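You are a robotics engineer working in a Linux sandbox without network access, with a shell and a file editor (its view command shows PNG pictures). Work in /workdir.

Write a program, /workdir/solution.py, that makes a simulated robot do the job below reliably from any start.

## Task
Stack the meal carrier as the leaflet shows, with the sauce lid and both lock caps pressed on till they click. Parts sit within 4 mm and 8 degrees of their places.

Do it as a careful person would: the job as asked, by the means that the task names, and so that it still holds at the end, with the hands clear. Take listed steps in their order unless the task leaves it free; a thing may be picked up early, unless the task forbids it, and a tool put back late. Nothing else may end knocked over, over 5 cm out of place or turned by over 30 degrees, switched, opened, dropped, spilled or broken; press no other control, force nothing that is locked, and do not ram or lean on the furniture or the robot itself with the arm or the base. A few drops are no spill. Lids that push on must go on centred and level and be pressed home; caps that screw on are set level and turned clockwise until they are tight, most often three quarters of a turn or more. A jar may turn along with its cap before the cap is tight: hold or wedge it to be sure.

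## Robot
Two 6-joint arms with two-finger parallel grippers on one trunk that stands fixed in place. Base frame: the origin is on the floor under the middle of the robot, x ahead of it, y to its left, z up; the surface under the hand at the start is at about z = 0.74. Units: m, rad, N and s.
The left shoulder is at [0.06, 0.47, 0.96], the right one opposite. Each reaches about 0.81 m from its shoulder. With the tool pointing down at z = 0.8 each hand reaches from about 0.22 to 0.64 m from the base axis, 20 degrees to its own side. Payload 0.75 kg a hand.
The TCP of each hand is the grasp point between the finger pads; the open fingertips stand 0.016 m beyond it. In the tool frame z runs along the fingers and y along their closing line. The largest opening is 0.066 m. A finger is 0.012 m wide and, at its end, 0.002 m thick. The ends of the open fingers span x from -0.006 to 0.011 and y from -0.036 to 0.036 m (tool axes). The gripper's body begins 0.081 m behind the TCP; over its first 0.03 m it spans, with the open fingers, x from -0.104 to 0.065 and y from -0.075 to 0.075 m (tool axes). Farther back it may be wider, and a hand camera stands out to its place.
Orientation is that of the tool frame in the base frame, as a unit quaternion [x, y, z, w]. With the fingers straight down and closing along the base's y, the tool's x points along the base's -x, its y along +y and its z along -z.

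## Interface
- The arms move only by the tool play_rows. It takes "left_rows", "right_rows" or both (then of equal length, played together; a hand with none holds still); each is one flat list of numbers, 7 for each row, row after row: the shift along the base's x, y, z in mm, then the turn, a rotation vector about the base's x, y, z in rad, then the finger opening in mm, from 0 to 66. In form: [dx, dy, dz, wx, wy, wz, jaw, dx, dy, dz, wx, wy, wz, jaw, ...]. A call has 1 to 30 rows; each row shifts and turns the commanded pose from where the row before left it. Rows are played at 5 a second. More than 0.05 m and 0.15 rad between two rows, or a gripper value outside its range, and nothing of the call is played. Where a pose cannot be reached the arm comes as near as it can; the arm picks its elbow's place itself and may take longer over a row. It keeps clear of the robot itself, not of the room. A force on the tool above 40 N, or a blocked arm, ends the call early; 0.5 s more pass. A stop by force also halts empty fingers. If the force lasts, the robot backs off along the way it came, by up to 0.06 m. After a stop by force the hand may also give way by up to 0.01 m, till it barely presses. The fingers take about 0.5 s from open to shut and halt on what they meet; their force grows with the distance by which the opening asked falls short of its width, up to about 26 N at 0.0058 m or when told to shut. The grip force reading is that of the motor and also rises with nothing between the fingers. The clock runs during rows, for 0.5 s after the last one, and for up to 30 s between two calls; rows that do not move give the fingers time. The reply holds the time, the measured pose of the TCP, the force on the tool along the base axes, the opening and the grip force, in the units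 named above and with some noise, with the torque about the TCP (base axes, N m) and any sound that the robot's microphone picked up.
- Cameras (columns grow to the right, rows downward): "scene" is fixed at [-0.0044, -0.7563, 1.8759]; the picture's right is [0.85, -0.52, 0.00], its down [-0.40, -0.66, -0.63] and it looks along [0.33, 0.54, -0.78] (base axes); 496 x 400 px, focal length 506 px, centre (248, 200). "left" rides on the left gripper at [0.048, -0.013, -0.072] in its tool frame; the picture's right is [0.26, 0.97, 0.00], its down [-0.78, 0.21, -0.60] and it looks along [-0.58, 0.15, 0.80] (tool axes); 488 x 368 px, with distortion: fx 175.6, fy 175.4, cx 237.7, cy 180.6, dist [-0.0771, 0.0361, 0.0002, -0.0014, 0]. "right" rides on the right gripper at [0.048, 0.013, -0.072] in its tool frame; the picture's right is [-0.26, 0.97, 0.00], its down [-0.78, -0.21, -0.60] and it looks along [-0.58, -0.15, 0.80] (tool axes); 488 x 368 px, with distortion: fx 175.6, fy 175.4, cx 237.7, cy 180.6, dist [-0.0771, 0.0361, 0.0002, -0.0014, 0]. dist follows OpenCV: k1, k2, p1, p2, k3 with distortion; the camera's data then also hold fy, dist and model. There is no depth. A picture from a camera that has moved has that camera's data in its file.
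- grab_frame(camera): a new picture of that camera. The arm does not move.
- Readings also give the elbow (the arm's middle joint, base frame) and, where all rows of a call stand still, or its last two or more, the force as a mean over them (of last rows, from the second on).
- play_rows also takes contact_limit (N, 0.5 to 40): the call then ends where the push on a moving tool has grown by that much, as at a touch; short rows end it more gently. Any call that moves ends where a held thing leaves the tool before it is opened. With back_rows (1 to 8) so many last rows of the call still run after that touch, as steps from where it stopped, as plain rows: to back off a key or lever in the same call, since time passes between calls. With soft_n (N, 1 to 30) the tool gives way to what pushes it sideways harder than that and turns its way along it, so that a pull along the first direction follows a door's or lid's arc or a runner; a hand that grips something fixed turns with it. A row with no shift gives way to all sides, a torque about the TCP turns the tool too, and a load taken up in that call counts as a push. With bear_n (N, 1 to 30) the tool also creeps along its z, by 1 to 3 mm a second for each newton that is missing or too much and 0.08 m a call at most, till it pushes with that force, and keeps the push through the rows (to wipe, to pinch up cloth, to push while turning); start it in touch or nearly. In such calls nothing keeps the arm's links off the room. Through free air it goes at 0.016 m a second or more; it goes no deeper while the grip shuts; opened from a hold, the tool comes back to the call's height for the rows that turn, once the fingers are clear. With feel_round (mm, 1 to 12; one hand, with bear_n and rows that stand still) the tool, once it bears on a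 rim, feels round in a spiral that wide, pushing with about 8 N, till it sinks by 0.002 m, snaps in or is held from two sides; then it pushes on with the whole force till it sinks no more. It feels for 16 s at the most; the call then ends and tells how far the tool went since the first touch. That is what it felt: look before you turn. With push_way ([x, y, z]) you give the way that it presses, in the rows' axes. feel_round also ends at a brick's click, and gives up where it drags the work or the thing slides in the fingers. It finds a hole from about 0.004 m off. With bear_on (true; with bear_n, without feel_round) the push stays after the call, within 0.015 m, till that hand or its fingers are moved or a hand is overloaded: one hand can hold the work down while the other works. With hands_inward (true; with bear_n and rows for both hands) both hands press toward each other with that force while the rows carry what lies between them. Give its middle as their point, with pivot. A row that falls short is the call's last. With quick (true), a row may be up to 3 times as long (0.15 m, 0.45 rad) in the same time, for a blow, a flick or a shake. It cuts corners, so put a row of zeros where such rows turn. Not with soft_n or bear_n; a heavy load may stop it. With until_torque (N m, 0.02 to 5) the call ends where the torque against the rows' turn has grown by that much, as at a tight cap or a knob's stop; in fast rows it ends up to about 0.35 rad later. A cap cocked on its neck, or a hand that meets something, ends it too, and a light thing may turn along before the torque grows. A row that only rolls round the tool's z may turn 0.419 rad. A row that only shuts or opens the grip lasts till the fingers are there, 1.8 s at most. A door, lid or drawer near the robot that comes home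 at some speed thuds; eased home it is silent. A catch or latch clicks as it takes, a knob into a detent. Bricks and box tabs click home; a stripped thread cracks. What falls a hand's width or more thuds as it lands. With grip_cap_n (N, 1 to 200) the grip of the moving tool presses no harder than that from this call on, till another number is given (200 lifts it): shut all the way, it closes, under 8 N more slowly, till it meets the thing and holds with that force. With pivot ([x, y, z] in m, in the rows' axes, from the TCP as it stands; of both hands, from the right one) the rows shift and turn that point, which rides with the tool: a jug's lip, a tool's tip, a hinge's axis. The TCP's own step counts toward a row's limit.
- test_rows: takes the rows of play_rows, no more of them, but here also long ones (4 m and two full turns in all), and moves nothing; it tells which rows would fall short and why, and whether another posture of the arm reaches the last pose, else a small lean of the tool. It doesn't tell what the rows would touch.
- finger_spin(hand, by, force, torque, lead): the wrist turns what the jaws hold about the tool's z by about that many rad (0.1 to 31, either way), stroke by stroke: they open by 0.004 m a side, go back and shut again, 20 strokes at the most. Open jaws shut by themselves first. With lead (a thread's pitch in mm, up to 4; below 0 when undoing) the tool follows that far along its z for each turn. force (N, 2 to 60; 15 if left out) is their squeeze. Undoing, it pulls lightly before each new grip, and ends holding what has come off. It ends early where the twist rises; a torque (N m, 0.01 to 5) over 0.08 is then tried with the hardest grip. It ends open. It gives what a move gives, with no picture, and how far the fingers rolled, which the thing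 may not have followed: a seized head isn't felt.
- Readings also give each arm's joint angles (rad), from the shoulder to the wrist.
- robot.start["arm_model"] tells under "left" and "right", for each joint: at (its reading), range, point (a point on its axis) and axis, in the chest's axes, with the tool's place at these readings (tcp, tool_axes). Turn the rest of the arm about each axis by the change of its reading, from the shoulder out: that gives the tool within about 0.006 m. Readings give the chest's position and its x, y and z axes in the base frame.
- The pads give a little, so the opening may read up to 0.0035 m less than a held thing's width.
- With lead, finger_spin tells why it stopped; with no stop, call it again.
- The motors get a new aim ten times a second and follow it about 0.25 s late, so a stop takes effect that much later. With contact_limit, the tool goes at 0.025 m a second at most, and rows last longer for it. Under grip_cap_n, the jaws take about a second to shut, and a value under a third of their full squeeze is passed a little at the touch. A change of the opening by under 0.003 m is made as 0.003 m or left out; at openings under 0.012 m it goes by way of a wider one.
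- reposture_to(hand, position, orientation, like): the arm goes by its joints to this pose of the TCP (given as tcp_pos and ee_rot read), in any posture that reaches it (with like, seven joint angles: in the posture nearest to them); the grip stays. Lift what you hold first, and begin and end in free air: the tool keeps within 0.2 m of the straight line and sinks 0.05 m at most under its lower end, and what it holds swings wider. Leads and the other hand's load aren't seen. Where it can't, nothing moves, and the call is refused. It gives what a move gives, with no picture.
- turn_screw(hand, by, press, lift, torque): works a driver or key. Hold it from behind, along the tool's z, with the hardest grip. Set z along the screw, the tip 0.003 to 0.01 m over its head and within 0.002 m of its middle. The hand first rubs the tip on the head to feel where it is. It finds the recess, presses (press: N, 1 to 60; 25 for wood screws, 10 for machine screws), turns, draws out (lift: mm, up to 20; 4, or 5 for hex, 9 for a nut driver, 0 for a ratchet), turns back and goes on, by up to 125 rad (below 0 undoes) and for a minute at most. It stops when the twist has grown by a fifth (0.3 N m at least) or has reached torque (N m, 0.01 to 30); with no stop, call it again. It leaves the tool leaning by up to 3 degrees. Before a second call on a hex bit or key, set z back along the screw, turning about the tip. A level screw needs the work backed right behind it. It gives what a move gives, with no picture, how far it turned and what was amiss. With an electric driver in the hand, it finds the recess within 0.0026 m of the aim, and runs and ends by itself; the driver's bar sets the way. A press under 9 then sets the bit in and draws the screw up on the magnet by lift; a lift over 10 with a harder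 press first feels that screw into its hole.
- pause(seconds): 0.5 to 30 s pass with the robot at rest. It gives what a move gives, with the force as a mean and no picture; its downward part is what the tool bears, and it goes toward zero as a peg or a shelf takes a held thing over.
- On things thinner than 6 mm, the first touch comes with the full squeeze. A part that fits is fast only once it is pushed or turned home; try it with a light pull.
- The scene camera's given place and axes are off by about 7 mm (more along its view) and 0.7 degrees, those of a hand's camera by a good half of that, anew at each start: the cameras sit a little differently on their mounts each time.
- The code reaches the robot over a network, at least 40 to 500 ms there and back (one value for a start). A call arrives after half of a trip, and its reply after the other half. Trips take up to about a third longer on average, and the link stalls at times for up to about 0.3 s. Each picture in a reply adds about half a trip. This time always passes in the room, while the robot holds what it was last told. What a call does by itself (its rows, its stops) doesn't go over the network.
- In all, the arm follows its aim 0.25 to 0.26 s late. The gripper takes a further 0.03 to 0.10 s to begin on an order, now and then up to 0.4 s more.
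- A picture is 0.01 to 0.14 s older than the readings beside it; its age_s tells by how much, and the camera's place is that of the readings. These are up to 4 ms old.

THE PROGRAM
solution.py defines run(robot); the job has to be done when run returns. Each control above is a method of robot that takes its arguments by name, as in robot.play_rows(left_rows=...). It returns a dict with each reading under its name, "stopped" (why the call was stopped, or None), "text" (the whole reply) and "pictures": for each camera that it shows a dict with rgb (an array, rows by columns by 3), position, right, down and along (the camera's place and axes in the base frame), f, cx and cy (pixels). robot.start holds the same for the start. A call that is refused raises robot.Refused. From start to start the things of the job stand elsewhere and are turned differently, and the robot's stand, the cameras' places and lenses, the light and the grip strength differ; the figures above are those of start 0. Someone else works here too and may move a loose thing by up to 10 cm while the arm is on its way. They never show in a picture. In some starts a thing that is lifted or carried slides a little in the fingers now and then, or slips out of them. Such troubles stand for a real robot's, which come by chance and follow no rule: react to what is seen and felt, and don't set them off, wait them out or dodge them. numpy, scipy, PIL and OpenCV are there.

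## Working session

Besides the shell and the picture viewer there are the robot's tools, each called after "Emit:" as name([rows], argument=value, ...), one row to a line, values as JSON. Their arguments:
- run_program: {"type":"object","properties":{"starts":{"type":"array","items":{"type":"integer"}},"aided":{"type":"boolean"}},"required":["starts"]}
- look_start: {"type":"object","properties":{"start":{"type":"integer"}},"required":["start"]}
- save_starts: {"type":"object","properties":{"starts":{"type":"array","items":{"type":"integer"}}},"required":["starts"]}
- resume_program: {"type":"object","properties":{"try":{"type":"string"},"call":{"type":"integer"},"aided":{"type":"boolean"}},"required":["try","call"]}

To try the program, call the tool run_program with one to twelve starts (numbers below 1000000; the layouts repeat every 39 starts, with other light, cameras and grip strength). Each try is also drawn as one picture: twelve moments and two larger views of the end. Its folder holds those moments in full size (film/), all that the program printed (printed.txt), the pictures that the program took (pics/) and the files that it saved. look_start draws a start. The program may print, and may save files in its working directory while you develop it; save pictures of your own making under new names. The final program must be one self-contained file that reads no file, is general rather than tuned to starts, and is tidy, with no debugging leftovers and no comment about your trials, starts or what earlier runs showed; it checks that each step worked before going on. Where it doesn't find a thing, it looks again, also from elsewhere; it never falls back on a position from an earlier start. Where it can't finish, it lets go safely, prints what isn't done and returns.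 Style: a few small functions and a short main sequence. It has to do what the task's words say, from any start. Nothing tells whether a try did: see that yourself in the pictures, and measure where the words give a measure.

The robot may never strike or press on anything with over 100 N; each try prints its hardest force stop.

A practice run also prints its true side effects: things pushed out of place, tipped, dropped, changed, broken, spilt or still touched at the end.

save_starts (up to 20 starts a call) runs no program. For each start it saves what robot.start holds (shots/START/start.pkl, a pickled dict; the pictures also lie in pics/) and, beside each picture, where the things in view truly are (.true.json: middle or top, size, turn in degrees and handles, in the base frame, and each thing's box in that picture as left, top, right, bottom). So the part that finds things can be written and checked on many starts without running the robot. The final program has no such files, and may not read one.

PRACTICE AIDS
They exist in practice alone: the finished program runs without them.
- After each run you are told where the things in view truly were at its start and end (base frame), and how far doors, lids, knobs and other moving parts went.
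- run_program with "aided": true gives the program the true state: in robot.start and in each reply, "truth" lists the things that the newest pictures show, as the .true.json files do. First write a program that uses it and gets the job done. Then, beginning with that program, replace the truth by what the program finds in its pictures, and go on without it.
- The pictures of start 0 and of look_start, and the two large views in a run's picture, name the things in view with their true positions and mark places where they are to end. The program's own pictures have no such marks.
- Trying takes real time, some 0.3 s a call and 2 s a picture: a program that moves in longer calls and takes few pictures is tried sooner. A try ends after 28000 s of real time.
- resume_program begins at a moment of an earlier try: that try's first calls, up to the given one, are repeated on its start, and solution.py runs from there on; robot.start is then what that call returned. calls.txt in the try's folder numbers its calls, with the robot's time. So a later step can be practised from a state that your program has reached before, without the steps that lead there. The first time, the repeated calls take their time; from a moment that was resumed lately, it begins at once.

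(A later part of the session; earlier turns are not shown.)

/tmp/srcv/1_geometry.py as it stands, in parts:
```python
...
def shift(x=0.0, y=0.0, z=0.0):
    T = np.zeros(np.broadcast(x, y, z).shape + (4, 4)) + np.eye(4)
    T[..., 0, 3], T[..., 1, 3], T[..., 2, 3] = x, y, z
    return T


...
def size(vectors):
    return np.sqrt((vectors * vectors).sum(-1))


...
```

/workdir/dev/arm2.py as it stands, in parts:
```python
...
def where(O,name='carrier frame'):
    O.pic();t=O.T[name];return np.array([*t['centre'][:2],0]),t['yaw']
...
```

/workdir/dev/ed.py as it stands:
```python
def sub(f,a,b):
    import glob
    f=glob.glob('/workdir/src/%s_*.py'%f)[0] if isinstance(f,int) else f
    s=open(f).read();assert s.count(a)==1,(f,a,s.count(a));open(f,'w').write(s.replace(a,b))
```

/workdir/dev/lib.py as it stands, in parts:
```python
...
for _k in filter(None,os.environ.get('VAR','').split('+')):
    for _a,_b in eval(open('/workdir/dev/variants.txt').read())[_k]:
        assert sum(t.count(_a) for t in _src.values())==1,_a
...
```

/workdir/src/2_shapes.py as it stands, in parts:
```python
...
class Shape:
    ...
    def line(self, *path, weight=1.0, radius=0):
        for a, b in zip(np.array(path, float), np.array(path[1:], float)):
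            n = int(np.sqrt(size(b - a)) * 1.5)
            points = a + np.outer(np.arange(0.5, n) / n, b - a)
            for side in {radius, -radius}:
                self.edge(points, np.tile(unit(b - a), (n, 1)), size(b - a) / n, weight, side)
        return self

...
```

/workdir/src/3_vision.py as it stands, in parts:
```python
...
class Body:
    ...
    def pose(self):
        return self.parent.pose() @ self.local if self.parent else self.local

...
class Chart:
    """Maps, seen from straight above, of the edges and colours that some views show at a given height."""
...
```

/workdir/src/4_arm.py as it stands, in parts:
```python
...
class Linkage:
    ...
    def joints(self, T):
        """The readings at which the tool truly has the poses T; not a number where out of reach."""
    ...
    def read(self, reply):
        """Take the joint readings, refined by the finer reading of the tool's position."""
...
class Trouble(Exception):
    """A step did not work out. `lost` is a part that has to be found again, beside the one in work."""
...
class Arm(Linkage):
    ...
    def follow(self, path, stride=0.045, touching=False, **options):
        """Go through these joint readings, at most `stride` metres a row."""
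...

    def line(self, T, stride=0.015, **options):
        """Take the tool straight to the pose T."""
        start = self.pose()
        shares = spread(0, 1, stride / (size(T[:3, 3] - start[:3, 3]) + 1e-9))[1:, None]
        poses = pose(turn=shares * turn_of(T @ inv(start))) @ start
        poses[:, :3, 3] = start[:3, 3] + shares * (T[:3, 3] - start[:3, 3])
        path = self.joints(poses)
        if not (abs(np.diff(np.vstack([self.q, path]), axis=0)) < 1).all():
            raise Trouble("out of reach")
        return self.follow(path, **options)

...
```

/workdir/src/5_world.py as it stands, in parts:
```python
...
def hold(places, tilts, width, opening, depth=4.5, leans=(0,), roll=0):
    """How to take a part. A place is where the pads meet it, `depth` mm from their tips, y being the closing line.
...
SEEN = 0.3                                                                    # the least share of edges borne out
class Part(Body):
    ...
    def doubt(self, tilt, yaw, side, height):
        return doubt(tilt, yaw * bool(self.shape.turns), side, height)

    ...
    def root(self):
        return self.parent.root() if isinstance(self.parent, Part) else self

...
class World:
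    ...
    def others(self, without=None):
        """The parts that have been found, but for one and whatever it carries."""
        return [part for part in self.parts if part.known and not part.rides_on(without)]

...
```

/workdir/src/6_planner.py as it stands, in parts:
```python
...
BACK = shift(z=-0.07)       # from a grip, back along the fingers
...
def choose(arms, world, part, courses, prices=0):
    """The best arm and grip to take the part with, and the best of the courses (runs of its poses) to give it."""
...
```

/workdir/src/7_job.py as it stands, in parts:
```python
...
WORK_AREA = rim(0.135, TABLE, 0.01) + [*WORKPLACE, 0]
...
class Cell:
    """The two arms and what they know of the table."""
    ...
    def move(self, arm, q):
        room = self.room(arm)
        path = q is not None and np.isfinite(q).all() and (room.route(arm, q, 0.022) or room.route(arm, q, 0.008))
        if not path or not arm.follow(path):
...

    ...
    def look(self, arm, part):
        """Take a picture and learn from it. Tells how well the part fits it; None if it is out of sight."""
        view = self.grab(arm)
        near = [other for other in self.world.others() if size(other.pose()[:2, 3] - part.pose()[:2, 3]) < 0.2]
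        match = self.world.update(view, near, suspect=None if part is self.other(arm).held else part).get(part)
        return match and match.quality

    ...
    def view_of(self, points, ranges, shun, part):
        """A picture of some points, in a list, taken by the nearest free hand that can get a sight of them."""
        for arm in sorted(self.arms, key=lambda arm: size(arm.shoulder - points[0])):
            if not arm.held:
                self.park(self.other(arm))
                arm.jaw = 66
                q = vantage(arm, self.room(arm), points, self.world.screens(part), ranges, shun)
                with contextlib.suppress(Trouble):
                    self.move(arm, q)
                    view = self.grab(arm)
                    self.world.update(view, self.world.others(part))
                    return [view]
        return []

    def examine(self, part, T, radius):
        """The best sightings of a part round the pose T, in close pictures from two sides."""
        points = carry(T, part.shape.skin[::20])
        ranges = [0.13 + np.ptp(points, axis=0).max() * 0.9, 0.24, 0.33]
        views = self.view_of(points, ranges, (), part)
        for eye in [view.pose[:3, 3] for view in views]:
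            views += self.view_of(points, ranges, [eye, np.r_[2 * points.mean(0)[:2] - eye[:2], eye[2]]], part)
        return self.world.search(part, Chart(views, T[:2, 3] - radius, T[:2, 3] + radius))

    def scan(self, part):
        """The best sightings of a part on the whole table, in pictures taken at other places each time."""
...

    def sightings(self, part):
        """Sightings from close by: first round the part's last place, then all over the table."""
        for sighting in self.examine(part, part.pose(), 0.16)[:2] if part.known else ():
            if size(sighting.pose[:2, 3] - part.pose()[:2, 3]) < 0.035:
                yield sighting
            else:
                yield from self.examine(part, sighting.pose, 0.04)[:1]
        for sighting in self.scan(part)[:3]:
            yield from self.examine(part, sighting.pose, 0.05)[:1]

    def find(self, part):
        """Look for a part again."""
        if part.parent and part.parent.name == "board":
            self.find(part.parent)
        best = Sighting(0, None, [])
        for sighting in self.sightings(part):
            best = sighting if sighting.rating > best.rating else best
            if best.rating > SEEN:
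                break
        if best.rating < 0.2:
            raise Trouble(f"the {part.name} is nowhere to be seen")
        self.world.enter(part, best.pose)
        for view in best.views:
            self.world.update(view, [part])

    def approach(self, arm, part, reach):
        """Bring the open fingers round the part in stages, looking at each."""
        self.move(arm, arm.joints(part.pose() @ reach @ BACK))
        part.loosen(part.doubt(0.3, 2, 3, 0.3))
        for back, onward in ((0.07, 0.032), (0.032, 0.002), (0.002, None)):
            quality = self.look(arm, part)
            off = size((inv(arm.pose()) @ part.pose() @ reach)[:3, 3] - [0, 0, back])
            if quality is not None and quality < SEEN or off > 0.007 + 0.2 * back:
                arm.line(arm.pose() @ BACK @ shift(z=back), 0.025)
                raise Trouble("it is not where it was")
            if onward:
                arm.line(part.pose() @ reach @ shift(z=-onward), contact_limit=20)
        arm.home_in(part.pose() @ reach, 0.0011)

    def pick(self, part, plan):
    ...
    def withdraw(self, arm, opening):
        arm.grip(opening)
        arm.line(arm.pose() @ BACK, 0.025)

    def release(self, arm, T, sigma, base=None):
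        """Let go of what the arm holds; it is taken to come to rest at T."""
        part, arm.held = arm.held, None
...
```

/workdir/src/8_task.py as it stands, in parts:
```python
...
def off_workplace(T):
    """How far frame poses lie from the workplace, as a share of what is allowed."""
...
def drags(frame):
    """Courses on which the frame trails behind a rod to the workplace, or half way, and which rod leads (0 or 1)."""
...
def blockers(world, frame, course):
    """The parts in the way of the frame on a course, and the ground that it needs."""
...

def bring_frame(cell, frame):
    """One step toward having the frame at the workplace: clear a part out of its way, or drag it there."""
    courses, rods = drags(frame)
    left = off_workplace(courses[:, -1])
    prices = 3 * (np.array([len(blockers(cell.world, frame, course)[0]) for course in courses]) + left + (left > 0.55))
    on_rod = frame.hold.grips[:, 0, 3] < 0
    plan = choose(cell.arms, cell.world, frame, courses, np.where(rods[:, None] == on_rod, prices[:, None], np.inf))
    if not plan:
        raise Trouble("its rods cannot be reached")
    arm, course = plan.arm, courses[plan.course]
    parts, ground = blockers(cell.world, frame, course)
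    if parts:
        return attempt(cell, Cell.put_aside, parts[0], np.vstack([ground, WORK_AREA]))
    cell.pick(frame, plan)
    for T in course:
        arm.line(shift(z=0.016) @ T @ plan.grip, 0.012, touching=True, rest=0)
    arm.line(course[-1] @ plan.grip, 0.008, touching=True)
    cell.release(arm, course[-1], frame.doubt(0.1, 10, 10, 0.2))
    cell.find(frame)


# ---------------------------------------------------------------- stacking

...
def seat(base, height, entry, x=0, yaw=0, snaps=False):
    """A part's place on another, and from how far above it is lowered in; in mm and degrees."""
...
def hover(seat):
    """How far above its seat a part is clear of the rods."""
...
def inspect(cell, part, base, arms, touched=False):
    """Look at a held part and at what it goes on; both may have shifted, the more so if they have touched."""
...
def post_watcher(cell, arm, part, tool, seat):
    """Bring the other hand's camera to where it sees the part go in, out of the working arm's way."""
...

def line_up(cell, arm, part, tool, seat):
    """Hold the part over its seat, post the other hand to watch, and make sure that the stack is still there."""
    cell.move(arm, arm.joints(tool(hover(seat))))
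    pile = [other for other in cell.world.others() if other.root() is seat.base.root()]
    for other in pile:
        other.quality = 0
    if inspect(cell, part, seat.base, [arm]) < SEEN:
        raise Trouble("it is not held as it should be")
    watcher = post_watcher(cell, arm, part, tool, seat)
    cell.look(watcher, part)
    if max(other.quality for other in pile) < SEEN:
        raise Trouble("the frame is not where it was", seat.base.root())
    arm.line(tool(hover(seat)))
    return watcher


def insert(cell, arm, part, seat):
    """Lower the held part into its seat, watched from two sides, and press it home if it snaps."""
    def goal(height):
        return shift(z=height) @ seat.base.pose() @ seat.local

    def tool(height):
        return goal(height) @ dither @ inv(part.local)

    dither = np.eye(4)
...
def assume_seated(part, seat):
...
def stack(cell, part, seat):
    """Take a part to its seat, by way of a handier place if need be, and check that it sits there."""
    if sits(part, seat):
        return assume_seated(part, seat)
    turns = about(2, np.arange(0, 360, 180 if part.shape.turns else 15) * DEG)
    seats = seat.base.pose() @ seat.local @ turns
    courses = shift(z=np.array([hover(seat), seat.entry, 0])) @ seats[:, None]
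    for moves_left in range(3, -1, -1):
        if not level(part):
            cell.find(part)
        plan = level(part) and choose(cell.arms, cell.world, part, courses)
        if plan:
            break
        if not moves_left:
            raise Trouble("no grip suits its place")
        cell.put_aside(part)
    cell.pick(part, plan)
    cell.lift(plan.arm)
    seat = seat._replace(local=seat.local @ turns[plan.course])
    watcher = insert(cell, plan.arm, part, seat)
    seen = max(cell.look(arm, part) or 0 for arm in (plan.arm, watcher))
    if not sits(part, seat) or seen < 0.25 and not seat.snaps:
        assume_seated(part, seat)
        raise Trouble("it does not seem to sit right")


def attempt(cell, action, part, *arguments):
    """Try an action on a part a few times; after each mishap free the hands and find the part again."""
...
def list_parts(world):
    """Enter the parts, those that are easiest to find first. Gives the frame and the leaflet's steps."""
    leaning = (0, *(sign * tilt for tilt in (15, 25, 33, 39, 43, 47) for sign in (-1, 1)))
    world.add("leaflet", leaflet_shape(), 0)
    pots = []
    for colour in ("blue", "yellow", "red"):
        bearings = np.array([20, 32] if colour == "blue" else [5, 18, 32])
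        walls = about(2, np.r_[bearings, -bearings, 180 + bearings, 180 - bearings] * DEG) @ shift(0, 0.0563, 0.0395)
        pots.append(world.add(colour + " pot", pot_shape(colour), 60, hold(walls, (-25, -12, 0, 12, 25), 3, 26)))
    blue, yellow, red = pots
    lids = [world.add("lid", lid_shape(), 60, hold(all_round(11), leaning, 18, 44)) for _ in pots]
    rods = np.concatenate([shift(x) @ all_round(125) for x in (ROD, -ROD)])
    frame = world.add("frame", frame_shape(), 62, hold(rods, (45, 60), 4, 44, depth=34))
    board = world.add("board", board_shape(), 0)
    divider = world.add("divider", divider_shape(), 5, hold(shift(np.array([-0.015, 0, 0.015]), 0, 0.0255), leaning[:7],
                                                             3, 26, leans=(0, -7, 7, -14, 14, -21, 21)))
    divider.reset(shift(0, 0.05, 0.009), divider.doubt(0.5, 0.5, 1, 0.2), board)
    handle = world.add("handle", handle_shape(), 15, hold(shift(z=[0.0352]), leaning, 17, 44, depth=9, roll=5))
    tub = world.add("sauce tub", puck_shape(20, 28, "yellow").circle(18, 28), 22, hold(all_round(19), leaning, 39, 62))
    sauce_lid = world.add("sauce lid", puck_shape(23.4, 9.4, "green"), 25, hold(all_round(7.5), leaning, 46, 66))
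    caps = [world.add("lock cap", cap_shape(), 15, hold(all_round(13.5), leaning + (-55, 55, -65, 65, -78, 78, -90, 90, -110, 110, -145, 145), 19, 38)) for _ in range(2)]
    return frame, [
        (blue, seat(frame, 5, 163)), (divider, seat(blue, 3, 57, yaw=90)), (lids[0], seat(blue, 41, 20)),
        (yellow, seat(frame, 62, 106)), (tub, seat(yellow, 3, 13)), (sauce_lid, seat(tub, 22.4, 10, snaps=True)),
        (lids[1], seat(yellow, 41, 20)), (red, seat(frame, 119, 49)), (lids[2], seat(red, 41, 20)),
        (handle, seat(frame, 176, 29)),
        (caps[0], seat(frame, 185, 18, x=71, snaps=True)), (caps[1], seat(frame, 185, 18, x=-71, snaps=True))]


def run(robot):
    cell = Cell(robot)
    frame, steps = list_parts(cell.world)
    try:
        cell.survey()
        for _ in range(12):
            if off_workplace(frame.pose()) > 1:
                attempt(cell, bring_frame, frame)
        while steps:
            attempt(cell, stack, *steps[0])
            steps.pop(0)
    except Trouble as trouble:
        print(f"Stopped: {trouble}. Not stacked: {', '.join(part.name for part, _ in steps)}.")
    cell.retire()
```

Emit:
run_program(starts=[88,103,113,2,8,9,12,14,16], aided=true)

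```text
start 88: the program ran to its end; ended at 984 s after 551 calls; force stops 0; side effects: none; picture: runs/027_start88/film.png
truly, at the start (base frame, m): carrier frame middle [0.612, 0.103, 0.839], turned -78.0 degrees; blue carrier pot middle [0.341, 0.276, 0.767], turned -94.0 degrees; yellow carrier pot middle [0.58, 0.29, 0.767], turned -175.0 degrees; red carrier pot middle [0.46, 0.497, 0.767], turned 51.0 degrees; carrier lid middle [0.344, -0.096, 0.748], turned -87.0 degrees; carrier lid middle [0.578, -0.068, 0.748], turned -90.0 degrees; carrier lid middle [0.355, -0.24, 0.748], turned -90.0 degrees; pot divider middle [0.576, -0.243, 0.766], turned -94.0 degrees; sauce tub middle [0.685, -0.114, 0.754], turned 128.0 degrees; carrier handle middle [0.408, 0.085, 0.762], turned 85.0 degrees; sauce lid middle [0.685, -0.185, 0.745], turned 84.0 degrees; lock cap middle [0.59, -0.343, 0.75], turned -53.0 degrees; lock cap middle [0.356, -0.37, 0.75], turned 84.0 degrees; drying board middle [0.526, -0.24, 0.751], turned -94.0 degrees
truly, at the end (base frame, m): carrier frame middle [0.314, -0.001, 0.839], turned 17.0 degrees; blue carrier pot middle [0.315, -0.001, 0.772], turned 16.0 degrees; yellow carrier pot middle [0.314, -0.001, 0.829], turned -163.0 degrees; red carrier pot middle [0.314, -0.001, 0.886], turned -162.0 degrees; carrier lid middle [0.315, -0.001, 0.794], turned -12.0 degrees; carrier lid middle [0.314, 0.0, 0.908], turned -12.0 degrees; carrier lid middle [0.314, -0.001, 0.851], turned -133.0 degrees; carrier handle middle [0.314, -0.001, 0.938], turned -163.0 degrees; lock cap middle [0.246, -0.021, 0.935], turned -53.0 degrees; lock cap middle [0.382, 0.02, 0.935], turned -95.0 degrees; white pizza box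 lid flap middle [0.45, -0.575, 0.741], turned to 0.0 degrees (shut 90.0, open 0.0); white pizza box left lid wing middle [0.354, -0.672, 0.741], turned to 0.0 degrees (shut 90.0, open 0.0); white pizza box lid middle [0.45, -0.675, 0.741], turned to 0.0 degrees (shut 90.0, open 0.0); drying board middle [0.526, -0.24, 0.751], turned -94.0 degrees
truly, parts that move: white pizza box lid flap turns from 90 (shut) to 0 (open) degrees: 0 at the start, 0 to 0 on the way, 0 at the end; white pizza box left lid wing turns from 90 (shut) to 0 (open) degrees: 0 at the start, 0 to 0 on the way, 0 at the end; white pizza box lid turns from 90 (shut) to 0 (open) degrees: 0 at the start, 0 to 0 on the way, 0 at the end; white pizza box right lid wing turns from 90 (shut) to 0 (open) degrees: 0 at the start, 0 to 0 on the way, 0 at the end

start 103: the program ran to its end; ended at 836 s after 502 calls; force stops 0; side effects: none; picture: runs/027_start103/film.png
truly, at the start (base frame, m): carrier frame middle [0.355, 0.026, 0.839], turned -93.0 degrees; blue carrier pot middle [0.333, 0.222, 0.767], turned 91.0 degrees; yellow carrier pot middle [0.477, 0.234, 0.767], turned -84.0 degrees; red carrier pot middle [0.441, 0.446, 0.767], turned 108.0 degrees; carrier lid middle [0.318, -0.148, 0.748], turned -86.0 degrees; carrier lid middle [0.49, -0.135, 0.748], turned -90.0 degrees; carrier lid middle [0.306, -0.33, 0.748], turned 175.0 degrees; pot divider middle [0.527, -0.295, 0.766], turned -89.0 degrees; sauce tub middle [0.591, -0.016, 0.754], turned -139.0 degrees; carrier handle middle [0.507, 0.032, 0.762], turned -83.0 degrees; sauce lid middle [0.71, -0.198, 0.745], turned 172.0 degrees; lock cap middle [0.612, -0.329, 0.75], turned -64.0 degrees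; lock cap middle [0.477, -0.346, 0.759], turned 122.0 degrees; drying board middle [0.477, -0.295, 0.751], turned -89.0 degrees
truly, at the end (base frame, m): carrier frame middle [0.317, 0.012, 0.839], turned -117.0 degrees; blue carrier pot middle [0.317, 0.012, 0.772], turned -118.0 degrees; yellow carrier pot middle [0.317, 0.011, 0.829], turned -117.0 degrees; red carrier pot middle [0.317, 0.012, 0.886], turned -116.0 degrees; carrier lid middle [0.317, 0.011, 0.794], turned -83.0 degrees; carrier lid middle [0.318, 0.012, 0.908], turned -27.0 degrees; carrier lid middle [0.317, 0.011, 0.851], turned -36.0 degrees; carrier handle middle [0.317, 0.013, 0.938], turned -117.0 degrees; lock cap middle [0.285, -0.051, 0.935], turned 28.0 degrees; lock cap middle [0.35, 0.076, 0.935], turned -100.0 degrees; white pizza box lid flap middle [0.4, -0.625, 0.741], turned to 0.0 degrees (shut 90.0, open 0.0); drying board middle [0.477, -0.295, 0.751], turned -89.0 degrees; white pizza box left lid wing middle [0.304, -0.722, 0.741], turned to 0.0 degrees (shut 90.0, open 0.0); white pizza box lid middle [0.4, -0.726, 0.741], turned to 0.0 degrees (shut 90.0, open 0.0)
truly, parts that move: white pizza box lid flap turns from 90 (shut) to 0 (open) degrees: 0 at the start, 0 to 0 on the way, 0 at the end; white pizza box left lid wing turns from 90 (shut) to 0 (open) degrees: 0 at the start, 0 to 0 on the way, 0 at the end; white pizza box right lid wing turns from 90 (shut) to 0 (open) degrees: 0 at the start, 0 to 0 on the way, 0 at the end; white pizza box lid turns from 90 (shut) to 0 (open) degrees: 0 at the start, 0 to 0 on the way, 0 at the end

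start 113: the program ran to its end; ended at 781 s after 302 calls; force stops 0; side effects: none; picture: runs/027_start113/film.png
truly, at the start (base frame, m): carrier frame middle [0.51, -0.01, 0.839], turned -90.0 degrees; blue carrier pot middle [0.424, 0.178, 0.767], turned -89.0 degrees; yellow carrier pot middle [0.614, 0.181, 0.767], turned 176.0 degrees; red carrier pot middle [0.544, 0.381, 0.767], turned -43.0 degrees; carrier lid middle [0.388, -0.178, 0.748], turned 89.0 degrees; carrier lid middle [0.611, -0.184, 0.748], turned -76.0 degrees; carrier lid middle [0.361, -0.439, 0.748], turned 174.0 degrees; pot divider middle [0.585, -0.36, 0.766], turned -90.0 degrees; sauce tub middle [0.516, -0.335, 0.763], turned 178.0 degrees; carrier handle middle [0.304, 0.016, 0.762], turned -84.0 degrees; sauce lid middle [0.685, -0.36, 0.745], turned 10.0 degrees; lock cap middle [0.526, -0.51, 0.75], turned 58.0 degrees; lock cap middle [0.527, -0.452, 0.749], turned -179.0 degrees; drying board middle [0.535, -0.36, 0.751], turned -90.0 degrees
truly, at the end (base frame, m): carrier frame middle [0.362, -0.034, 0.839], turned -15.0 degrees; blue carrier pot middle [0.424, 0.178, 0.767], turned -89.0 degrees; yellow carrier pot middle [0.614, 0.181, 0.767], turned 176.0 degrees; red carrier pot middle [0.544, 0.381, 0.767], turned -43.0 degrees; carrier lid middle [0.388, -0.178, 0.748], turned 89.0 degrees; carrier lid middle [0.611, -0.184, 0.748], turned -76.0 degrees; carrier lid middle [0.361, -0.439, 0.748], turned 174.0 degrees; pot divider middle [0.585, -0.36, 0.766], turned -90.0 degrees; sauce tub middle [0.516, -0.335, 0.763], turned 178.0 degrees; carrier handle middle [0.327, 0.268, 0.762], turned 60.0 degrees; sauce lid middle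 [0.685, -0.36, 0.745], turned 10.0 degrees; lock cap middle [0.526, -0.51, 0.75], turned 58.0 degrees; lock cap middle [0.527, -0.452, 0.749], turned -179.0 degrees; drying board middle [0.535, -0.36, 0.751], turned -90.0 degrees; white pizza box lid flap middle [0.45, -0.675, 0.741], turned to 0.0 degrees (shut 90.0, open 0.0)
truly, parts that move: white pizza box lid flap turns from 90 (shut) to 0 (open) degrees: 0 at the start, 0 to 0 on the way, 0 at the end; white pizza box lid turns from 90 (shut) to 0 (open) degrees: 0 at the start, 0 to 0 on the way, 0 at the end; white pizza box right lid wing turns from 90 (shut) to 0 (open) degrees: 0 at the start, 0 to 0 on the way, 0 at the end; white pizza box left lid wing turns from 90 (shut) to 0 (open) degrees: 0 at the start, 0 to 0 on the way, 0 at the end
frame: the frame is nowhere to be seen
frame: the frame is nowhere to be seen
frame: the frame is nowhere to be seen
frame: the frame is nowhere to be seen
frame: the frame is nowhere to be seen
Stopped: gave up on the frame. Not stacked: blue pot, divider, lid, yellow pot, sauce tub, sauce lid, lid, red pot, lid, handle, lock cap, lock cap.

start 2: the program ran to its end; ended at 783 s after 475 calls; force stops 0; side effects: none; picture: runs/027_start2/film.png
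truly, at the start (base frame, m): carrier frame middle [0.537, -0.059, 0.839], turned -175.0 degrees; blue carrier pot middle [0.348, 0.15, 0.767], turned 3.0 degrees; yellow carrier pot middle [0.542, 0.156, 0.767], turned 180.0 degrees; red carrier pot middle [0.426, 0.316, 0.767], turned 25.0 degrees; carrier lid middle [0.32, -0.232, 0.748], turned 26.0 degrees; carrier lid middle [0.49, -0.235, 0.748], turned -90.0 degrees; carrier lid middle [0.282, -0.411, 0.748], turned -96.0 degrees; pot divider middle [0.523, -0.437, 0.766], turned -92.0 degrees; sauce tub middle [0.677, -0.251, 0.754], turned 92.0 degrees; carrier handle middle [0.341, -0.039, 0.762], turned 126.0 degrees; sauce lid middle [0.597, -0.306, 0.745], turned 114.0 degrees; lock cap middle [0.519, -0.568, 0.75], turned -122.0 degrees; lock cap middle [0.522, -0.322, 0.75], turned 106.0 degrees; drying board middle [0.473, -0.435, 0.751], turned -92.0 degrees
truly, at the end (base frame, m): carrier frame middle [0.317, 0.007, 0.839], turned 168.0 degrees; blue carrier pot middle [0.317, 0.006, 0.772], turned -12.0 degrees; yellow carrier pot middle [0.318, 0.007, 0.829], turned 168.0 degrees; red carrier pot middle [0.317, 0.008, 0.886], turned 168.0 degrees; carrier lid middle [0.318, 0.007, 0.851], turned -30.0 degrees; carrier lid middle [0.318, 0.009, 0.908], turned 17.0 degrees; carrier lid middle [0.318, 0.007, 0.794], turned 162.0 degrees; carrier handle middle [0.316, 0.007, 0.938], turned 168.0 degrees; lock cap middle [0.247, 0.022, 0.935], turned -12.0 degrees; lock cap middle [0.386, -0.007, 0.935], turned 167.0 degrees; drying board middle [0.471, -0.435, 0.751], turned -92.0 degrees; white pizza box lid flap middle [0.4, -0.725, 0.741], turned to 0.0 degrees (shut 90.0, open 0.0)
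truly, parts that move: white pizza box lid flap turns from 90 (shut) to 0 (open) degrees: 0 at the start, 0 to 0 on the way, 0 at the end; white pizza box right lid wing turns from 90 (shut) to 0 (open) degrees: 0 at the start, 0 to 0 on the way, 0 at the end; white pizza box left lid wing turns from 90 (shut) to 0 (open) degrees: 0 at the start, 0 to 0 on the way, 0 at the end; white pizza box lid turns from 90 (shut) to 0 (open) degrees: 0 at the start, 0 to 0 on the way, 0 at the end

start 8: the program ran to its end; ended at 629 s after 261 calls; force stops 0; side effects: none; picture: runs/027_start8/film.png
truly, at the start (base frame, m): carrier frame middle [0.485, -0.087, 0.839], turned -88.0 degrees; blue carrier pot middle [0.312, 0.136, 0.767], turned 87.0 degrees; yellow carrier pot middle [0.516, 0.09, 0.767], turned 9.0 degrees; red carrier pot middle [0.525, 0.302, 0.767], turned 0.0 degrees; carrier lid middle [0.302, -0.224, 0.748], turned -89.0 degrees; carrier lid middle [0.561, -0.26, 0.748], turned 178.0 degrees; carrier lid middle [0.298, -0.371, 0.748], turned -93.0 degrees; pot divider middle [0.535, -0.41, 0.766], turned -90.0 degrees; sauce tub middle [0.482, -0.428, 0.763], turned 18.0 degrees; carrier handle middle [0.362, -0.051, 0.762], turned -72.0 degrees; sauce lid middle [0.336, -0.52, 0.745], turned 140.0 degrees; lock cap middle [0.458, -0.527, 0.75], turned 41.0 degrees; lock cap middle [0.695, -0.286, 0.75], turned -151.0 degrees; drying board middle [0.485, -0.41, 0.751], turned -90.0 degrees
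truly, at the end (base frame, m): carrier frame middle [0.359, -0.038, 0.839], turned -6.0 degrees; blue carrier pot middle [0.322, 0.262, 0.767], turned 120.0 degrees; yellow carrier pot middle [0.516, 0.09, 0.767], turned 9.0 degrees; red carrier pot middle [0.525, 0.302, 0.767], turned 0.0 degrees; carrier lid middle [0.302, -0.224, 0.748], turned -89.0 degrees; carrier lid middle [0.561, -0.26, 0.748], turned 178.0 degrees; carrier lid middle [0.298, -0.371, 0.748], turned -93.0 degrees; pot divider middle [0.535, -0.41, 0.766], turned -90.0 degrees; sauce tub middle [0.482, -0.428, 0.763], turned 18.0 degrees; carrier handle middle [0.418, -0.222, 0.762], turned -60.0 degrees; sauce lid middle [0.336, -0.52, 0.745], turned 140.0 degrees; lock cap middle [0.458, -0.527, 0.75], turned 41.0 degrees; lock cap middle [0.695, -0.286, 0.75], turned -151.0 degrees; drying board middle [0.485, -0.41, 0.751], turned -90.0 degrees; white pizza box lid flap middle [0.4, -0.725, 0.741], turned to 0.0 degrees (shut 90.0, open 0.0)
truly, parts that move: white pizza box lid flap turns from 90 (shut) to 0 (open) degrees: 0 at the start, 0 to 0 on the way, 0 at the end; white pizza box right lid wing turns from 90 (shut) to 0 (open) degrees: 0 at the start, 0 to 0 on the way, 0 at the end; white pizza box lid turns from 90 (shut) to 0 (open) degrees: 0 at the start, 0 to 0 on the way, 0 at the end; white pizza box left lid wing turns from 90 (shut) to 0 (open) degrees: 0 at the start, 0 to 0 on the way, 0 at the end
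blue pot: the frame is not where it was
blue pot: the frame is nowhere to be seen
blue pot: the frame is not where it was
blue pot: the frame is nowhere to be seen
blue pot: the frame is not where it was
Stopped: gave up on the blue pot. Not stacked: blue pot, divider, lid, yellow pot, sauce tub, sauce lid, lid, red pot, lid, handle, lock cap, lock cap.

start 9: the program ran to its end; ended at 823 s after 512 calls; force stops 0; side effects: none; picture: runs/027_start9/film.png
truly, at the start (base frame, m): carrier frame middle [0.506, 0.063, 0.839], turned 109.0 degrees; blue carrier pot middle [0.314, 0.249, 0.767], turned -118.0 degrees; yellow carrier pot middle [0.515, 0.254, 0.767], turned -168.0 degrees; red carrier pot middle [0.477, 0.438, 0.767], turned -10.0 degrees; carrier lid middle [0.356, -0.136, 0.748], turned -89.0 degrees; carrier lid middle [0.49, -0.135, 0.748], turned -90.0 degrees; carrier lid middle [0.316, -0.305, 0.748], turned -95.0 degrees; pot divider middle [0.535, -0.31, 0.766], turned -90.0 degrees; sauce tub middle [0.667, -0.329, 0.754], turned -65.0 degrees; carrier handle middle [0.311, 0.035, 0.762], turned -121.0 degrees; sauce lid middle [0.617, -0.15, 0.745], turned -114.0 degrees; lock cap middle [0.33, -0.422, 0.75], turned 167.0 degrees; lock cap middle [0.469, -0.223, 0.75], turned 52.0 degrees; drying board middle [0.485, -0.31, 0.751], turned -90.0 degrees
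truly, at the end (base frame, m): carrier frame middle [0.314, -0.006, 0.839], turned 28.0 degrees; blue carrier pot middle [0.315, -0.006, 0.772], turned 28.0 degrees; yellow carrier pot middle [0.314, -0.007, 0.829], turned -152.0 degrees; red carrier pot middle [0.314, -0.005, 0.886], turned 28.0 degrees; carrier lid middle [0.315, -0.007, 0.851], turned -91.0 degrees; carrier lid middle [0.314, -0.005, 0.908], turned -16.0 degrees; carrier lid middle [0.316, -0.006, 0.794], turned -157.0 degrees; carrier handle middle [0.314, -0.005, 0.938], turned -152.0 degrees; lock cap middle [0.252, -0.039, 0.935], turned -61.0 degrees; lock cap middle [0.377, 0.028, 0.935], turned 156.0 degrees; white pizza box lid flap middle [0.4, -0.625, 0.741], turned to 0.0 degrees (shut 90.0, open 0.0); drying board middle [0.485, -0.31, 0.751], turned -90.0 degrees; white pizza box left lid wing middle [0.304, -0.722, 0.741], turned to 0.0 degrees (shut 90.0, open 0.0); white pizza box lid middle [0.4, -0.726, 0.741], turned to 0.0 degrees (shut 90.0, open 0.0)
truly, parts that move: white pizza box lid flap turns from 90 (shut) to 0 (open) degrees: 0 at the start, 0 to 0 on the way, 0 at the end; white pizza box left lid wing turns from 90 (shut) to 0 (open) degrees: 0 at the start, 0 to 0 on the way, 0 at the end; white pizza box right lid wing turns from 90 (shut) to 0 (open) degrees: 0 at the start, 0 to 0 on the way, 0 at the end; white pizza box lid turns from 90 (shut) to 0 (open) degrees: 0 at the start, 0 to 0 on the way, 0 at the end
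handle: out of reach

start 12: the program ran to its end; ended at 921 s after 490 calls; force stops 0; side effects: none; picture: runs/027_start12/film.png
truly, at the start (base frame, m): carrier frame middle [0.546, 0.045, 0.839], turned -170.0 degrees; blue carrier pot middle [0.373, 0.24, 0.767], turned -87.0 degrees; yellow carrier pot middle [0.518, 0.226, 0.767], turned 95.0 degrees; red carrier pot middle [0.551, 0.422, 0.767], turned -157.0 degrees; carrier lid middle [0.334, -0.141, 0.748], turned -86.0 degrees; carrier lid middle [0.516, -0.124, 0.748], turned -77.0 degrees; carrier lid middle [0.362, -0.292, 0.748], turned -88.0 degrees; pot divider middle [0.582, -0.313, 0.766], turned -85.0 degrees; sauce tub middle [0.702, -0.236, 0.754], turned 131.0 degrees; carrier handle middle [0.319, 0.037, 0.762], turned 92.0 degrees; sauce lid middle [0.333, -0.424, 0.745], turned -41.0 degrees; lock cap middle [0.407, 0.043, 0.75], turned -67.0 degrees; lock cap middle [0.631, -0.113, 0.75], turned -58.0 degrees; drying board middle [0.532, -0.317, 0.751], turned -85.0 degrees
truly, at the end (base frame, m): carrier frame middle [0.318, 0.002, 0.839], turned -169.0 degrees; blue carrier pot middle [0.319, 0.002, 0.772], turned 11.0 degrees; yellow carrier pot middle [0.319, 0.002, 0.829], turned 11.0 degrees; red carrier pot middle [0.318, 0.002, 0.886], turned -169.0 degrees; carrier lid middle [0.32, 0.001, 0.794], turned -135.0 degrees; carrier lid middle [0.318, 0.001, 0.908], turned -51.0 degrees; carrier lid middle [0.319, 0.003, 0.851], turned -167.0 degrees; carrier handle middle [0.318, 0.001, 0.938], turned 11.0 degrees; lock cap middle [0.388, 0.015, 0.935], turned -42.0 degrees; lock cap middle [0.248, -0.012, 0.935], turned -31.0 degrees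; white pizza box lid flap middle [0.45, -0.625, 0.741], turned to 0.0 degrees (shut 90.0, open 0.0); drying board middle [0.534, -0.317, 0.751], turned -85.0 degrees; white pizza box left lid wing middle [0.354, -0.722, 0.741], turned to 0.0 degrees (shut 90.0, open 0.0)
truly, parts that move: white pizza box lid flap turns from 90 (shut) to 0 (open) degrees: 0 at the start, 0 to 0 on the way, 0 at the end; white pizza box left lid wing turns from 90 (shut) to 0 (open) degrees: 0 at the start, 0 to 0 on the way, 0 at the end; white pizza box right lid wing turns from 90 (shut) to 0 (open) degrees: 0 at the start, 0 to 0 on the way, 0 at the end; white pizza box lid turns from 90 (shut) to 0 (open) degrees: 0 at the start, 0 to 0 on the way, 0 at the end

start 14: the program ran to its end; ended at 1060 s after 522 calls; force stops 0; side effects: none; picture: runs/027_start14/film.png
truly, at the start (base frame, m): carrier frame middle [0.565, 0.062, 0.839], turned 179.0 degrees; blue carrier pot middle [0.345, 0.218, 0.767], turned 76.0 degrees; yellow carrier pot middle [0.54, 0.274, 0.767], turned -104.0 degrees; red carrier pot middle [0.354, 0.43, 0.767], turned -126.0 degrees; carrier lid middle [0.314, -0.132, 0.748], turned -101.0 degrees; carrier lid middle [0.55, -0.102, 0.748], turned -17.0 degrees; carrier lid middle [0.299, -0.33, 0.748], turned -72.0 degrees; pot divider middle [0.535, -0.31, 0.766], turned -90.0 degrees; sauce tub middle [0.615, -0.233, 0.754], turned -12.0 degrees; carrier handle middle [0.384, 0.025, 0.762], turned -135.0 degrees; sauce lid middle [0.455, -0.464, 0.745], turned 142.0 degrees; lock cap middle [0.284, 0.014, 0.75], turned 79.0 degrees; lock cap middle [0.408, -0.396, 0.75], turned 22.0 degrees; drying board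 middle [0.485, -0.31, 0.751], turned -90.0 degrees
truly, at the end (base frame, m): carrier frame middle [0.307, 0.009, 0.839], turned -168.0 degrees; blue carrier pot middle [0.307, 0.008, 0.772], turned -168.0 degrees; yellow carrier pot middle [0.308, 0.01, 0.829], turned -168.0 degrees; red carrier pot middle [0.307, 0.008, 0.886], turned 12.0 degrees; carrier lid middle [0.307, 0.008, 0.908], turned -180.0 degrees; carrier lid middle [0.308, 0.011, 0.851], turned 87.0 degrees; carrier lid middle [0.308, 0.008, 0.794], turned -152.0 degrees; carrier handle middle [0.307, 0.008, 0.938], turned -168.0 degrees; lock cap middle [0.238, -0.006, 0.935], turned 120.0 degrees; lock cap middle [0.377, 0.024, 0.935], turned -74.0 degrees; white pizza box lid flap middle [0.4, -0.625, 0.741], turned to 0.0 degrees (shut 90.0, open 0.0); drying board middle [0.483, -0.309, 0.751], turned -90.0 degrees; white pizza box left lid wing middle [0.304, -0.722, 0.741], turned to 0.0 degrees (shut 90.0, open 0.0); white pizza box lid middle [0.4, -0.726, 0.741], turned to 0.0 degrees (shut 90.0, open 0.0)
truly, parts that move: white pizza box lid flap turns from 90 (shut) to 0 (open) degrees: 0 at the start, 0 to 0 on the way, 0 at the end; white pizza box left lid wing turns from 90 (shut) to 0 (open) degrees: 0 at the start, 0 to 0 on the way, 0 at the end; white pizza box right lid wing turns from 90 (shut) to 0 (open) degrees: 0 at the start, 0 to 0 on the way, 0 at the end; white pizza box lid turns from 90 (shut) to 0 (open) degrees: 0 at the start, 0 to 0 on the way, 0 at the end

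start 16: the program ran to its end; ended at 922 s after 494 calls; force stops 0; side effects: none; picture: runs/027_start16/film.png
truly, at the start (base frame, m): carrier frame middle [0.51, -0.004, 0.839], turned -90.0 degrees; blue carrier pot middle [0.395, 0.187, 0.767], turned -91.0 degrees; yellow carrier pot middle [0.572, 0.162, 0.767], turned 173.0 degrees; red carrier pot middle [0.381, 0.38, 0.767], turned 179.0 degrees; carrier lid middle [0.367, -0.186, 0.748], turned -108.0 degrees; carrier lid middle [0.551, -0.191, 0.748], turned -60.0 degrees; carrier lid middle [0.338, -0.378, 0.748], turned -97.0 degrees; pot divider middle [0.585, -0.36, 0.766], turned -90.0 degrees; sauce tub middle [0.671, -0.179, 0.754], turned -168.0 degrees; carrier handle middle [0.344, -0.008, 0.762], turned 132.0 degrees; sauce lid middle [0.415, -0.499, 0.745], turned 63.0 degrees; lock cap middle [0.477, -0.363, 0.759], turned 157.0 degrees; lock cap middle [0.539, -0.387, 0.759], turned 129.0 degrees; drying board middle [0.535, -0.36, 0.751], turned -90.0 degrees
truly, at the end (base frame, m): carrier frame middle [0.32, 0.008, 0.839], turned -15.0 degrees; blue carrier pot middle [0.321, 0.007, 0.772], turned -15.0 degrees; yellow carrier pot middle [0.319, 0.009, 0.829], turned 165.0 degrees; red carrier pot middle [0.32, 0.008, 0.886], turned -15.0 degrees; carrier lid middle [0.319, 0.008, 0.908], turned -168.0 degrees; carrier lid middle [0.321, 0.008, 0.794], turned -61.0 degrees; carrier lid middle [0.319, 0.009, 0.851], turned -66.0 degrees; carrier handle middle [0.32, 0.008, 0.938], turned 165.0 degrees; lock cap middle [0.252, 0.026, 0.935], turned -97.0 degrees; lock cap middle [0.389, -0.01, 0.935], turned -160.0 degrees; drying board middle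 [0.534, -0.36, 0.751], turned -90.0 degrees; white pizza box lid flap middle [0.45, -0.675, 0.741], turned to 0.0 degrees (shut 90.0, open 0.0)
truly, parts that move: white pizza box lid flap turns from 90 (shut) to 0 (open) degrees: 0 at the start, 0 to 0 on the way, 0 at the end; white pizza box right lid wing turns from 90 (shut) to 0 (open) degrees: 0 at the start, 0 to 0 on the way, 0 at the end; white pizza box lid turns from 90 (shut) to 0 (open) degrees: 0 at the start, 0 to 0 on the way, 0 at the end; white pizza box left lid wing turns from 90 (shut) to 0 (open) degrees: 0 at the start, 0 to 0 on the way, 0 at the end
```

```bash
cd /workdir; for s in 113 8; do awk '/pick frame/{f=1} f' runs/027_start$s/log.txt | cut -c1-170 | head -36; done; grep -B12 -A6 '!!' runs/027_start9/log.txt | cut -c1-150
```

```text
  54  119.2 pick frame right tilt 45
  57  127.3   look r q0.59 w110 moved [-1.1 -2.3 0.0] frame err[0.3 -5.6 -0.5] y-0.2 t0/0 true[510 -10] foot740
  59  130.1   look r q0.65 w95 moved [0.1 -0.4 -0.0] frame err[0.4 -6.0 -0.5] y-0.0 t0/0 true[510 -10] foot740
  61  132.8   look r q0.80 w67 moved [0.0 0.1 0.0] frame err[0.4 -6.0 -0.5] y-0.0 t0/0 true[510 -10] foot740
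  61  132.8   home [0.6 0.5 0.9] [0.1 -0.1 -0.1]
  62  134.8   width 2.7
  70  147.4   release
  72  150.4 find frame
  77  164.6   search frame 0.64 [361 -37 740] t0 0.38 [250 -83 740] t0
  82  181.1   search frame
  86  190.5   search frame
 103  242.4   search frame 0.61 [362 -36 740] t0 0.25 [322 522 740] t0
 108  259.4   search frame
 113  272.7   search frame 0.15 [354 535 740] t0
 117  281.6   search frame
 117  281.6 !! frame: the frame is nowhere to be seen
 117  281.6 find frame
 121  291.0   search frame 0.63 [362 -37 740] t0 0.28 [305 -88 740] t0
 126  305.4   search frame
 130  312.9   search frame
 147  358.5   search frame 0.60 [362 -37 740] t0 0.21 [388 530 740] t0
 152  371.9   search frame
 157  385.8   search frame
 161  398.4   search frame
 161  398.4 !! frame: the frame is nowhere to be seen
 161  398.4 find frame
 166  410.2   search frame 0.64 [361 -37 740] t0 0.35 [223 -32 740] t0
 171  424.7   search frame
 175  432.2   search frame
 194  486.3   search frame 0.62 [362 -37 740] t0 0.28 [305 566 740] t0
 199  501.4   search frame
 204  518.2   search frame 0.19 [326 550 740] t0
 210  537.9   search frame
 210  537.9 !! frame: the frame is nowhere to be seen
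 210  537.9 find frame
 215  551.1   search frame 0.64 [361 -37 740] t0 0.30 [221 -24 740] t0
  71  152.3 pick frame right tilt 45
  73  157.0   look r q0.43 w111 moved [-0.8 -2.0 0.1] frame err[1.2 -2.4 -0.3] y1.0 t0/0 true[485 -87] foot740
  75  160.2   look r q0.50 w93 moved [0.6 0.1 -0.0] frame err[1.8 -2.4 -0.3] y1.1 t0/0 true[485 -87] foot740
  77  163.1   look r q0.65 w57 moved [0.1 0.1 -0.0] frame err[1.9 -2.3 -0.3] y1.1 t0/0 true[485 -87] foot740
  78  165.0   home [0.8 -0.3 -1.3] [0.3 -0.0 0.2]
  79  166.7   width 3.1
  87  179.1   release
  89  183.5 find frame
  93  193.8   search frame 0.34 [317 8 740] t0 0.29 [411 38 740] t0
  93  193.8 STACK blue pot
  93  193.8 pick blue pot left tilt 12
  96  204.2   look l q0.62 w179 moved [0.4 0.3 0.0] blue pot err[-0.3 3.4 0.5] y0.1 t0/0 true[322 262] foot740 | unseen frame err[-95.9 12.6 -0.4] y40.0 t0/0 true[413 -5]
  98  207.5   look l q0.57 w149 moved [0.1 0.1 0.1] blue pot err[-0.2 3.4 0.6] y0.1 t0/0 true[322 262] foot740 | unseen frame err[-95.9 12.6 -0.4] y40.0 t0/0 true[413 -5]
 100  210.4   look l q0.55 w144 moved [-0.1 -0.0 0.0] blue pot err[-0.3 3.4 0.6] y0.1 t0/0 true[322 262] foot740 | unseen frame err[-95.9 12.6 -0.4] y40.0 t0/0 true[413 -
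 101  212.3   home [1.1 0.1 -0.0] [-0.3 -0.5 -0.2]
 102  213.9   width 2.4
 104  215.9   look l q0.52 w186 moved [-0.1 0.6 -0.7] blue pot err[-0.3 3.7 0.8] y-0.1 t2/1 true[322 262] foot779 | unseen frame err[-95.9 12.6 -0.4] y40.0 t0/0 true[413 
 106  219.5   look l q0.51 w185 moved [0.0 0.3 0.6] blue pot err[0.7 2.5 0.2] y0.0 t2/2 true[316 7] foot936 | unseen frame err[-79.9 70.6 -24.4] y30.0 t0/26 true[397 -63]
 108  224.7   look r q0.60 w109 moved [-1.3 -1.0 1.0] blue pot err[-0.2 1.3 1.3] y-0.2 t2/2 true[316 7] foot936 | q0.05 frame err[-79.8 71.7 -24.4] y29.0 t0/26 true[397 -
 108  224.7 !! blue pot: the frame is not where it was
 111  230.2   look l q0.51 w187 moved [0.0 1.0 -0.5] blue pot err[1.3 1.9 2.4] y0.5 t1/0 true[320 264] foot779 | unseen frame err[-70.9 26.7 -0.4] y22.0 t0/0 true[388 -19
 113  236.1   press 1 [-0.6 -0.3 -1.5] [-0.1 -0.0 -0.2]
 113  236.1   release
 116  239.3   look l q0.60 w180 moved [0.0 0.6 0.0] blue pot err[-1.1 3.2 0.4] y0.3 t0/0 true[322 263] foot740 | unseen frame err[-70.9 26.6 -0.4] y22.0 t0/0 true[388 -19
 116  239.3 find frame
 121  253.2   search frame 0.59 [390 -19 740] t0 0.22 [401 103 740] t0
 125  266.9   search frame
 130  278.9   search frame
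 148  328.5   search frame 0.47 [395 -17 740] t0 0.19 [724 561 740] t0
 152  341.3   search frame
 156  351.6   search frame
 161  368.2   search frame
 161  368.2 !! blue pot: the frame is nowhere to be seen
 161  368.2 find blue pot
 166  383.9   search blue pot 0.56 [320 268 740] t0
 166  383.9 STACK blue pot
 425  682.2   width 16.6
 427  684.0   look l q0.56 w122 moved [0.5 -0.1 0.1] handle err[-0.6 1.8 0.9] y0.5 t2/0 true[323 454] foot781 | unseen frame err[2.5 0.1 -0.3] y0.5 t0
 429  688.2   look l q0.63 w122 moved [1.4 -1.3 2.1] handle err[-0.5 0.3 -0.3] y0.0 t0/2 true[319 -7] foot954 | unseen frame err[2.4 0.3 -0.3] y0.6 t0
 431  692.9   look r q0.59 w153 moved [0.5 0.4 0.7] handle err[1.2 0.7 0.3] y0.1 t1/2 true[319 -7] foot954 | q0.48 frame err[2.3 0.3 -0.3] y0.7 t0/0 t
 434  695.6   look l q0.63 w122 moved [-0.3 -0.2 -0.2] handle err[1.1 0.5 0.6] y-0.3 t1/1 true[316 -4] foot943 | unseen frame err[2.3 0.4 -0.3] y0.6 t
 435  695.6   look r q0.62 w148 moved [0.1 0.2 0.1] handle err[1.4 0.8 0.7] y-0.3 t1/1 true[316 -4] foot943 | q0.47 frame err[2.2 0.6 -0.3] y0.8 t0/0 
 437  698.4   home [0.3 0.2 -0.3] [0.2 -0.1 0.1]
 439  702.6   press 2 [1.5 -2.1 -0.4] [-0.2 0.2 0.4]
 440  702.6   look l q0.58 w107 moved [0.8 -2.6 0.7] handle err[0.3 0.3 0.3] y0.2 t5/4 true[314 -4] foot916 | q0.50 frame err[2.3 0.7 -0.3] y0.7 t0/0 
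 441  702.6   look r q0.53 w121 moved [0.4 0.3 -0.3] handle err[1.2 0.7 0.0] y0.4 t4/4 true[314 -4] foot916 | q0.46 frame err[2.3 0.6 -0.3] y0.8 t0/0 
 442  705.4   press 0 [1.3 -0.3 -0.5] [0.2 0.2 0.5]
 442  705.4   release
 443  706.7 !! handle: out of reach
 443  706.7 find handle
 448  720.4   search handle 0.75 [317 -3 916] t1
 448  720.4 STACK handle
 448  720.4 STACK lock cap
 448  720.4 pick lock cap right tilt 15
 451  733.8   look r q0.70 w43 moved [-0.2 0.7 -0.0] lock cap err[3.3 -1.3 0.4] y0.0 t0/0 true[330 -422] foot740 | unseen frame err[2.4 0.8 -0.3] y0.7
```

```bash
cd /workdir; python - <<'EOF'
import sys;sys.path.insert(0,'/workdir/dev')
from ed import sub
sub(7,"def examine(self, part, T, radius):","def examine(self, part, T):")
sub(7,"Chart(views, T[:2, 3] - radius, T[:2, 3] + radius))","Chart(views, T[:2, 3] - 0.19, T[:2, 3] + 0.19))")
s=open('src/7_job.py').read()
a=s.index('    def sightings(');b=s.index('    def find(')
s=s[:a]+'''    def sightings(self, part):
        """Sightings from close by: first round the part's last place, then all over the table."""
        def at(T, sightings):
            return [sighting for sighting in sightings if size(sighting.pose[:2, 3] - T[:2, 3]) < 0.035]

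        for sighting in self.examine(part, part.pose())[:2] if part.known else ():
            yield from at(part.pose(), [sighting]) or at(sighting.pose, self.examine(part, sighting.pose))
        for sighting in self.scan(part)[:3]:
            yield from at(sighting.pose, self.examine(part, sighting.pose))

'''+s[b:]
open('src/7_job.py','w').write(s)
sub(7,"suspect=None if part is self.other(arm).held else part)","suspect=None if self.other(arm).held else part)")
sub(4,'''    def line(self, T, stride=0.015, **options):
        """Take the tool straight to the pose T."""''','''    def line(self, T, stride=0.015, partly=False, **options):
        """Take the tool straight to the pose T or, if `partly` will do, as far toward it as it reaches."""''')
sub(4,'''        if not (abs(np.diff(np.vstack([self.q, path]), axis=0)) < 1).all():
            raise Trouble("out of reach")
        return self.follow(path, **options)''','''        sound = np.logical_and.accumulate((abs(np.diff(np.vstack([self.q, path]), axis=0)) < 1).all(1))
        if not sound[0 if partly else -1]:
            raise Trouble("out of reach")
        return self.follow(path[sound], **options)''')
sub(7,"arm.line(arm.pose() @ BACK @ shift(z=back), 0.025)","arm.line(arm.pose() @ BACK @ shift(z=back), partly=True)")
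sub(7,"arm.line(arm.pose() @ BACK, 0.025)","arm.line(arm.pose() @ BACK, partly=True)")
s=open('src/8_task.py').read()
a=s.index('def line_up(');b=s.index('def insert(')
s=s[:a]+'''def line_up(cell, arm, part, tool, seat):
    """Post the other hand to watch, make sure that the stack is still there, and hold the part over its seat."""
    watcher = post_watcher(cell, arm, part, tool, seat)
    pile = [other for other in cell.world.others() if other.root() is seat.base.root()]
    for other in pile:
        other.quality = 0
    seen = cell.look(watcher, seat.base) is not None or any(other.quality for other in pile)
    if seen and max(other.quality for other in pile) < SEEN:
        raise Trouble("the frame is not where it was", seat.base.root())
    cell.move(arm, arm.joints(tool(hover(seat))))
    if inspect(cell, part, seat.base, [arm, watcher]) < SEEN:
        raise Trouble("it is not held as it should be")
    arm.line(tool(hover(seat)))
    return watcher


'''+s[b:]
a=s.index('def bring_frame(');b=s.index('# ---------------------------------------------------------------- stacking')
s=s[:a]+'''def plan_drag(cell, frame):
    """The best plan to drag the frame and its course; (None, None) if its rods cannot be reached."""
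    courses, rods = drags(frame)
    left = off_workplace(courses[:, -1])
    prices = 3 * (np.array([len(blockers(cell.world, frame, course)[0]) for course in courses]) + left + (left > 0.55))
    fitting = rods[:, None] == (frame.hold.grips[:, 0, 3] < 0)
    plan = choose(cell.arms, cell.world, frame, courses, np.where(fitting, prices[:, None], np.inf))
    return plan, courses[plan.course] if plan else None


def drag(cell, frame, plan, course):
    cell.pick(frame, plan)
    for T in course:
        plan.arm.line(shift(z=0.016) @ T @ plan.grip, 0.012, touching=True, rest=0)
    plan.arm.line(course[-1] @ plan.grip, 0.008, touching=True)
    cell.release(plan.arm, course[-1], frame.doubt(0.1, 10, 10, 0.2))
    cell.find(frame)


def bring_frame(cell, frame):
    """Drag the frame to the workplace if it is not there and can be reached, first clearing its way."""
    for _ in range(12):
        plan, course = plan_drag(cell, frame) if off_workplace(frame.pose()) > 1 else (None, None)
        if not plan:
            return
        parts, ground = blockers(cell.world, frame, course)
        if parts:
            attempt(cell, Cell.put_aside, parts[0], np.vstack([ground, WORK_AREA]))
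        else:
            drag(cell, frame, plan, course)


'''+s[b:]
s=s.replace('''        return assume_seated(part, seat)
''','''        return assume_seated(part, seat)
    attempt(cell, bring_frame, seat.base.root())
''')
s=s.replace('''        for _ in range(12):
            if off_workplace(frame.pose()) > 1:
                attempt(cell, bring_frame, frame)
''','')
s=s.replace("frame, steps = list_parts(cell.world)","steps = list_parts(cell.world)").replace("    return frame, [\n","    return [\n").replace("Gives the frame and the leaflet's steps.","Gives the leaflet's steps.")
open('src/8_task.py','w').write(s)
EOF
grep -n "list_parts" dev/*.py | head -20
```

```text
dev/dbg.py:16:        cell=Cell(s);list_parts(cell.world);bodies=cell.world.belief.bodies;cell.world.belief.cov=cov.copy()
dev/lf.py:4:    T,P=load(i);rb=Rb();rb.start=P[0][1];cell=Cell(rb);list_parts(cell.world);V=[]
dev/rp.py:10:    _,steps=list_parts(World());idx={p.belief.bodies.index(p)+4:(s.base.belief.bodies.index(s.base)+4,s) for p,s in steps}
dev/sv.py:16:    T,P=load(run);rb=Rb();rb.start=P[0][1];cell=Cell(rb);list_parts(cell.world);t0=time.time();out=[]
```

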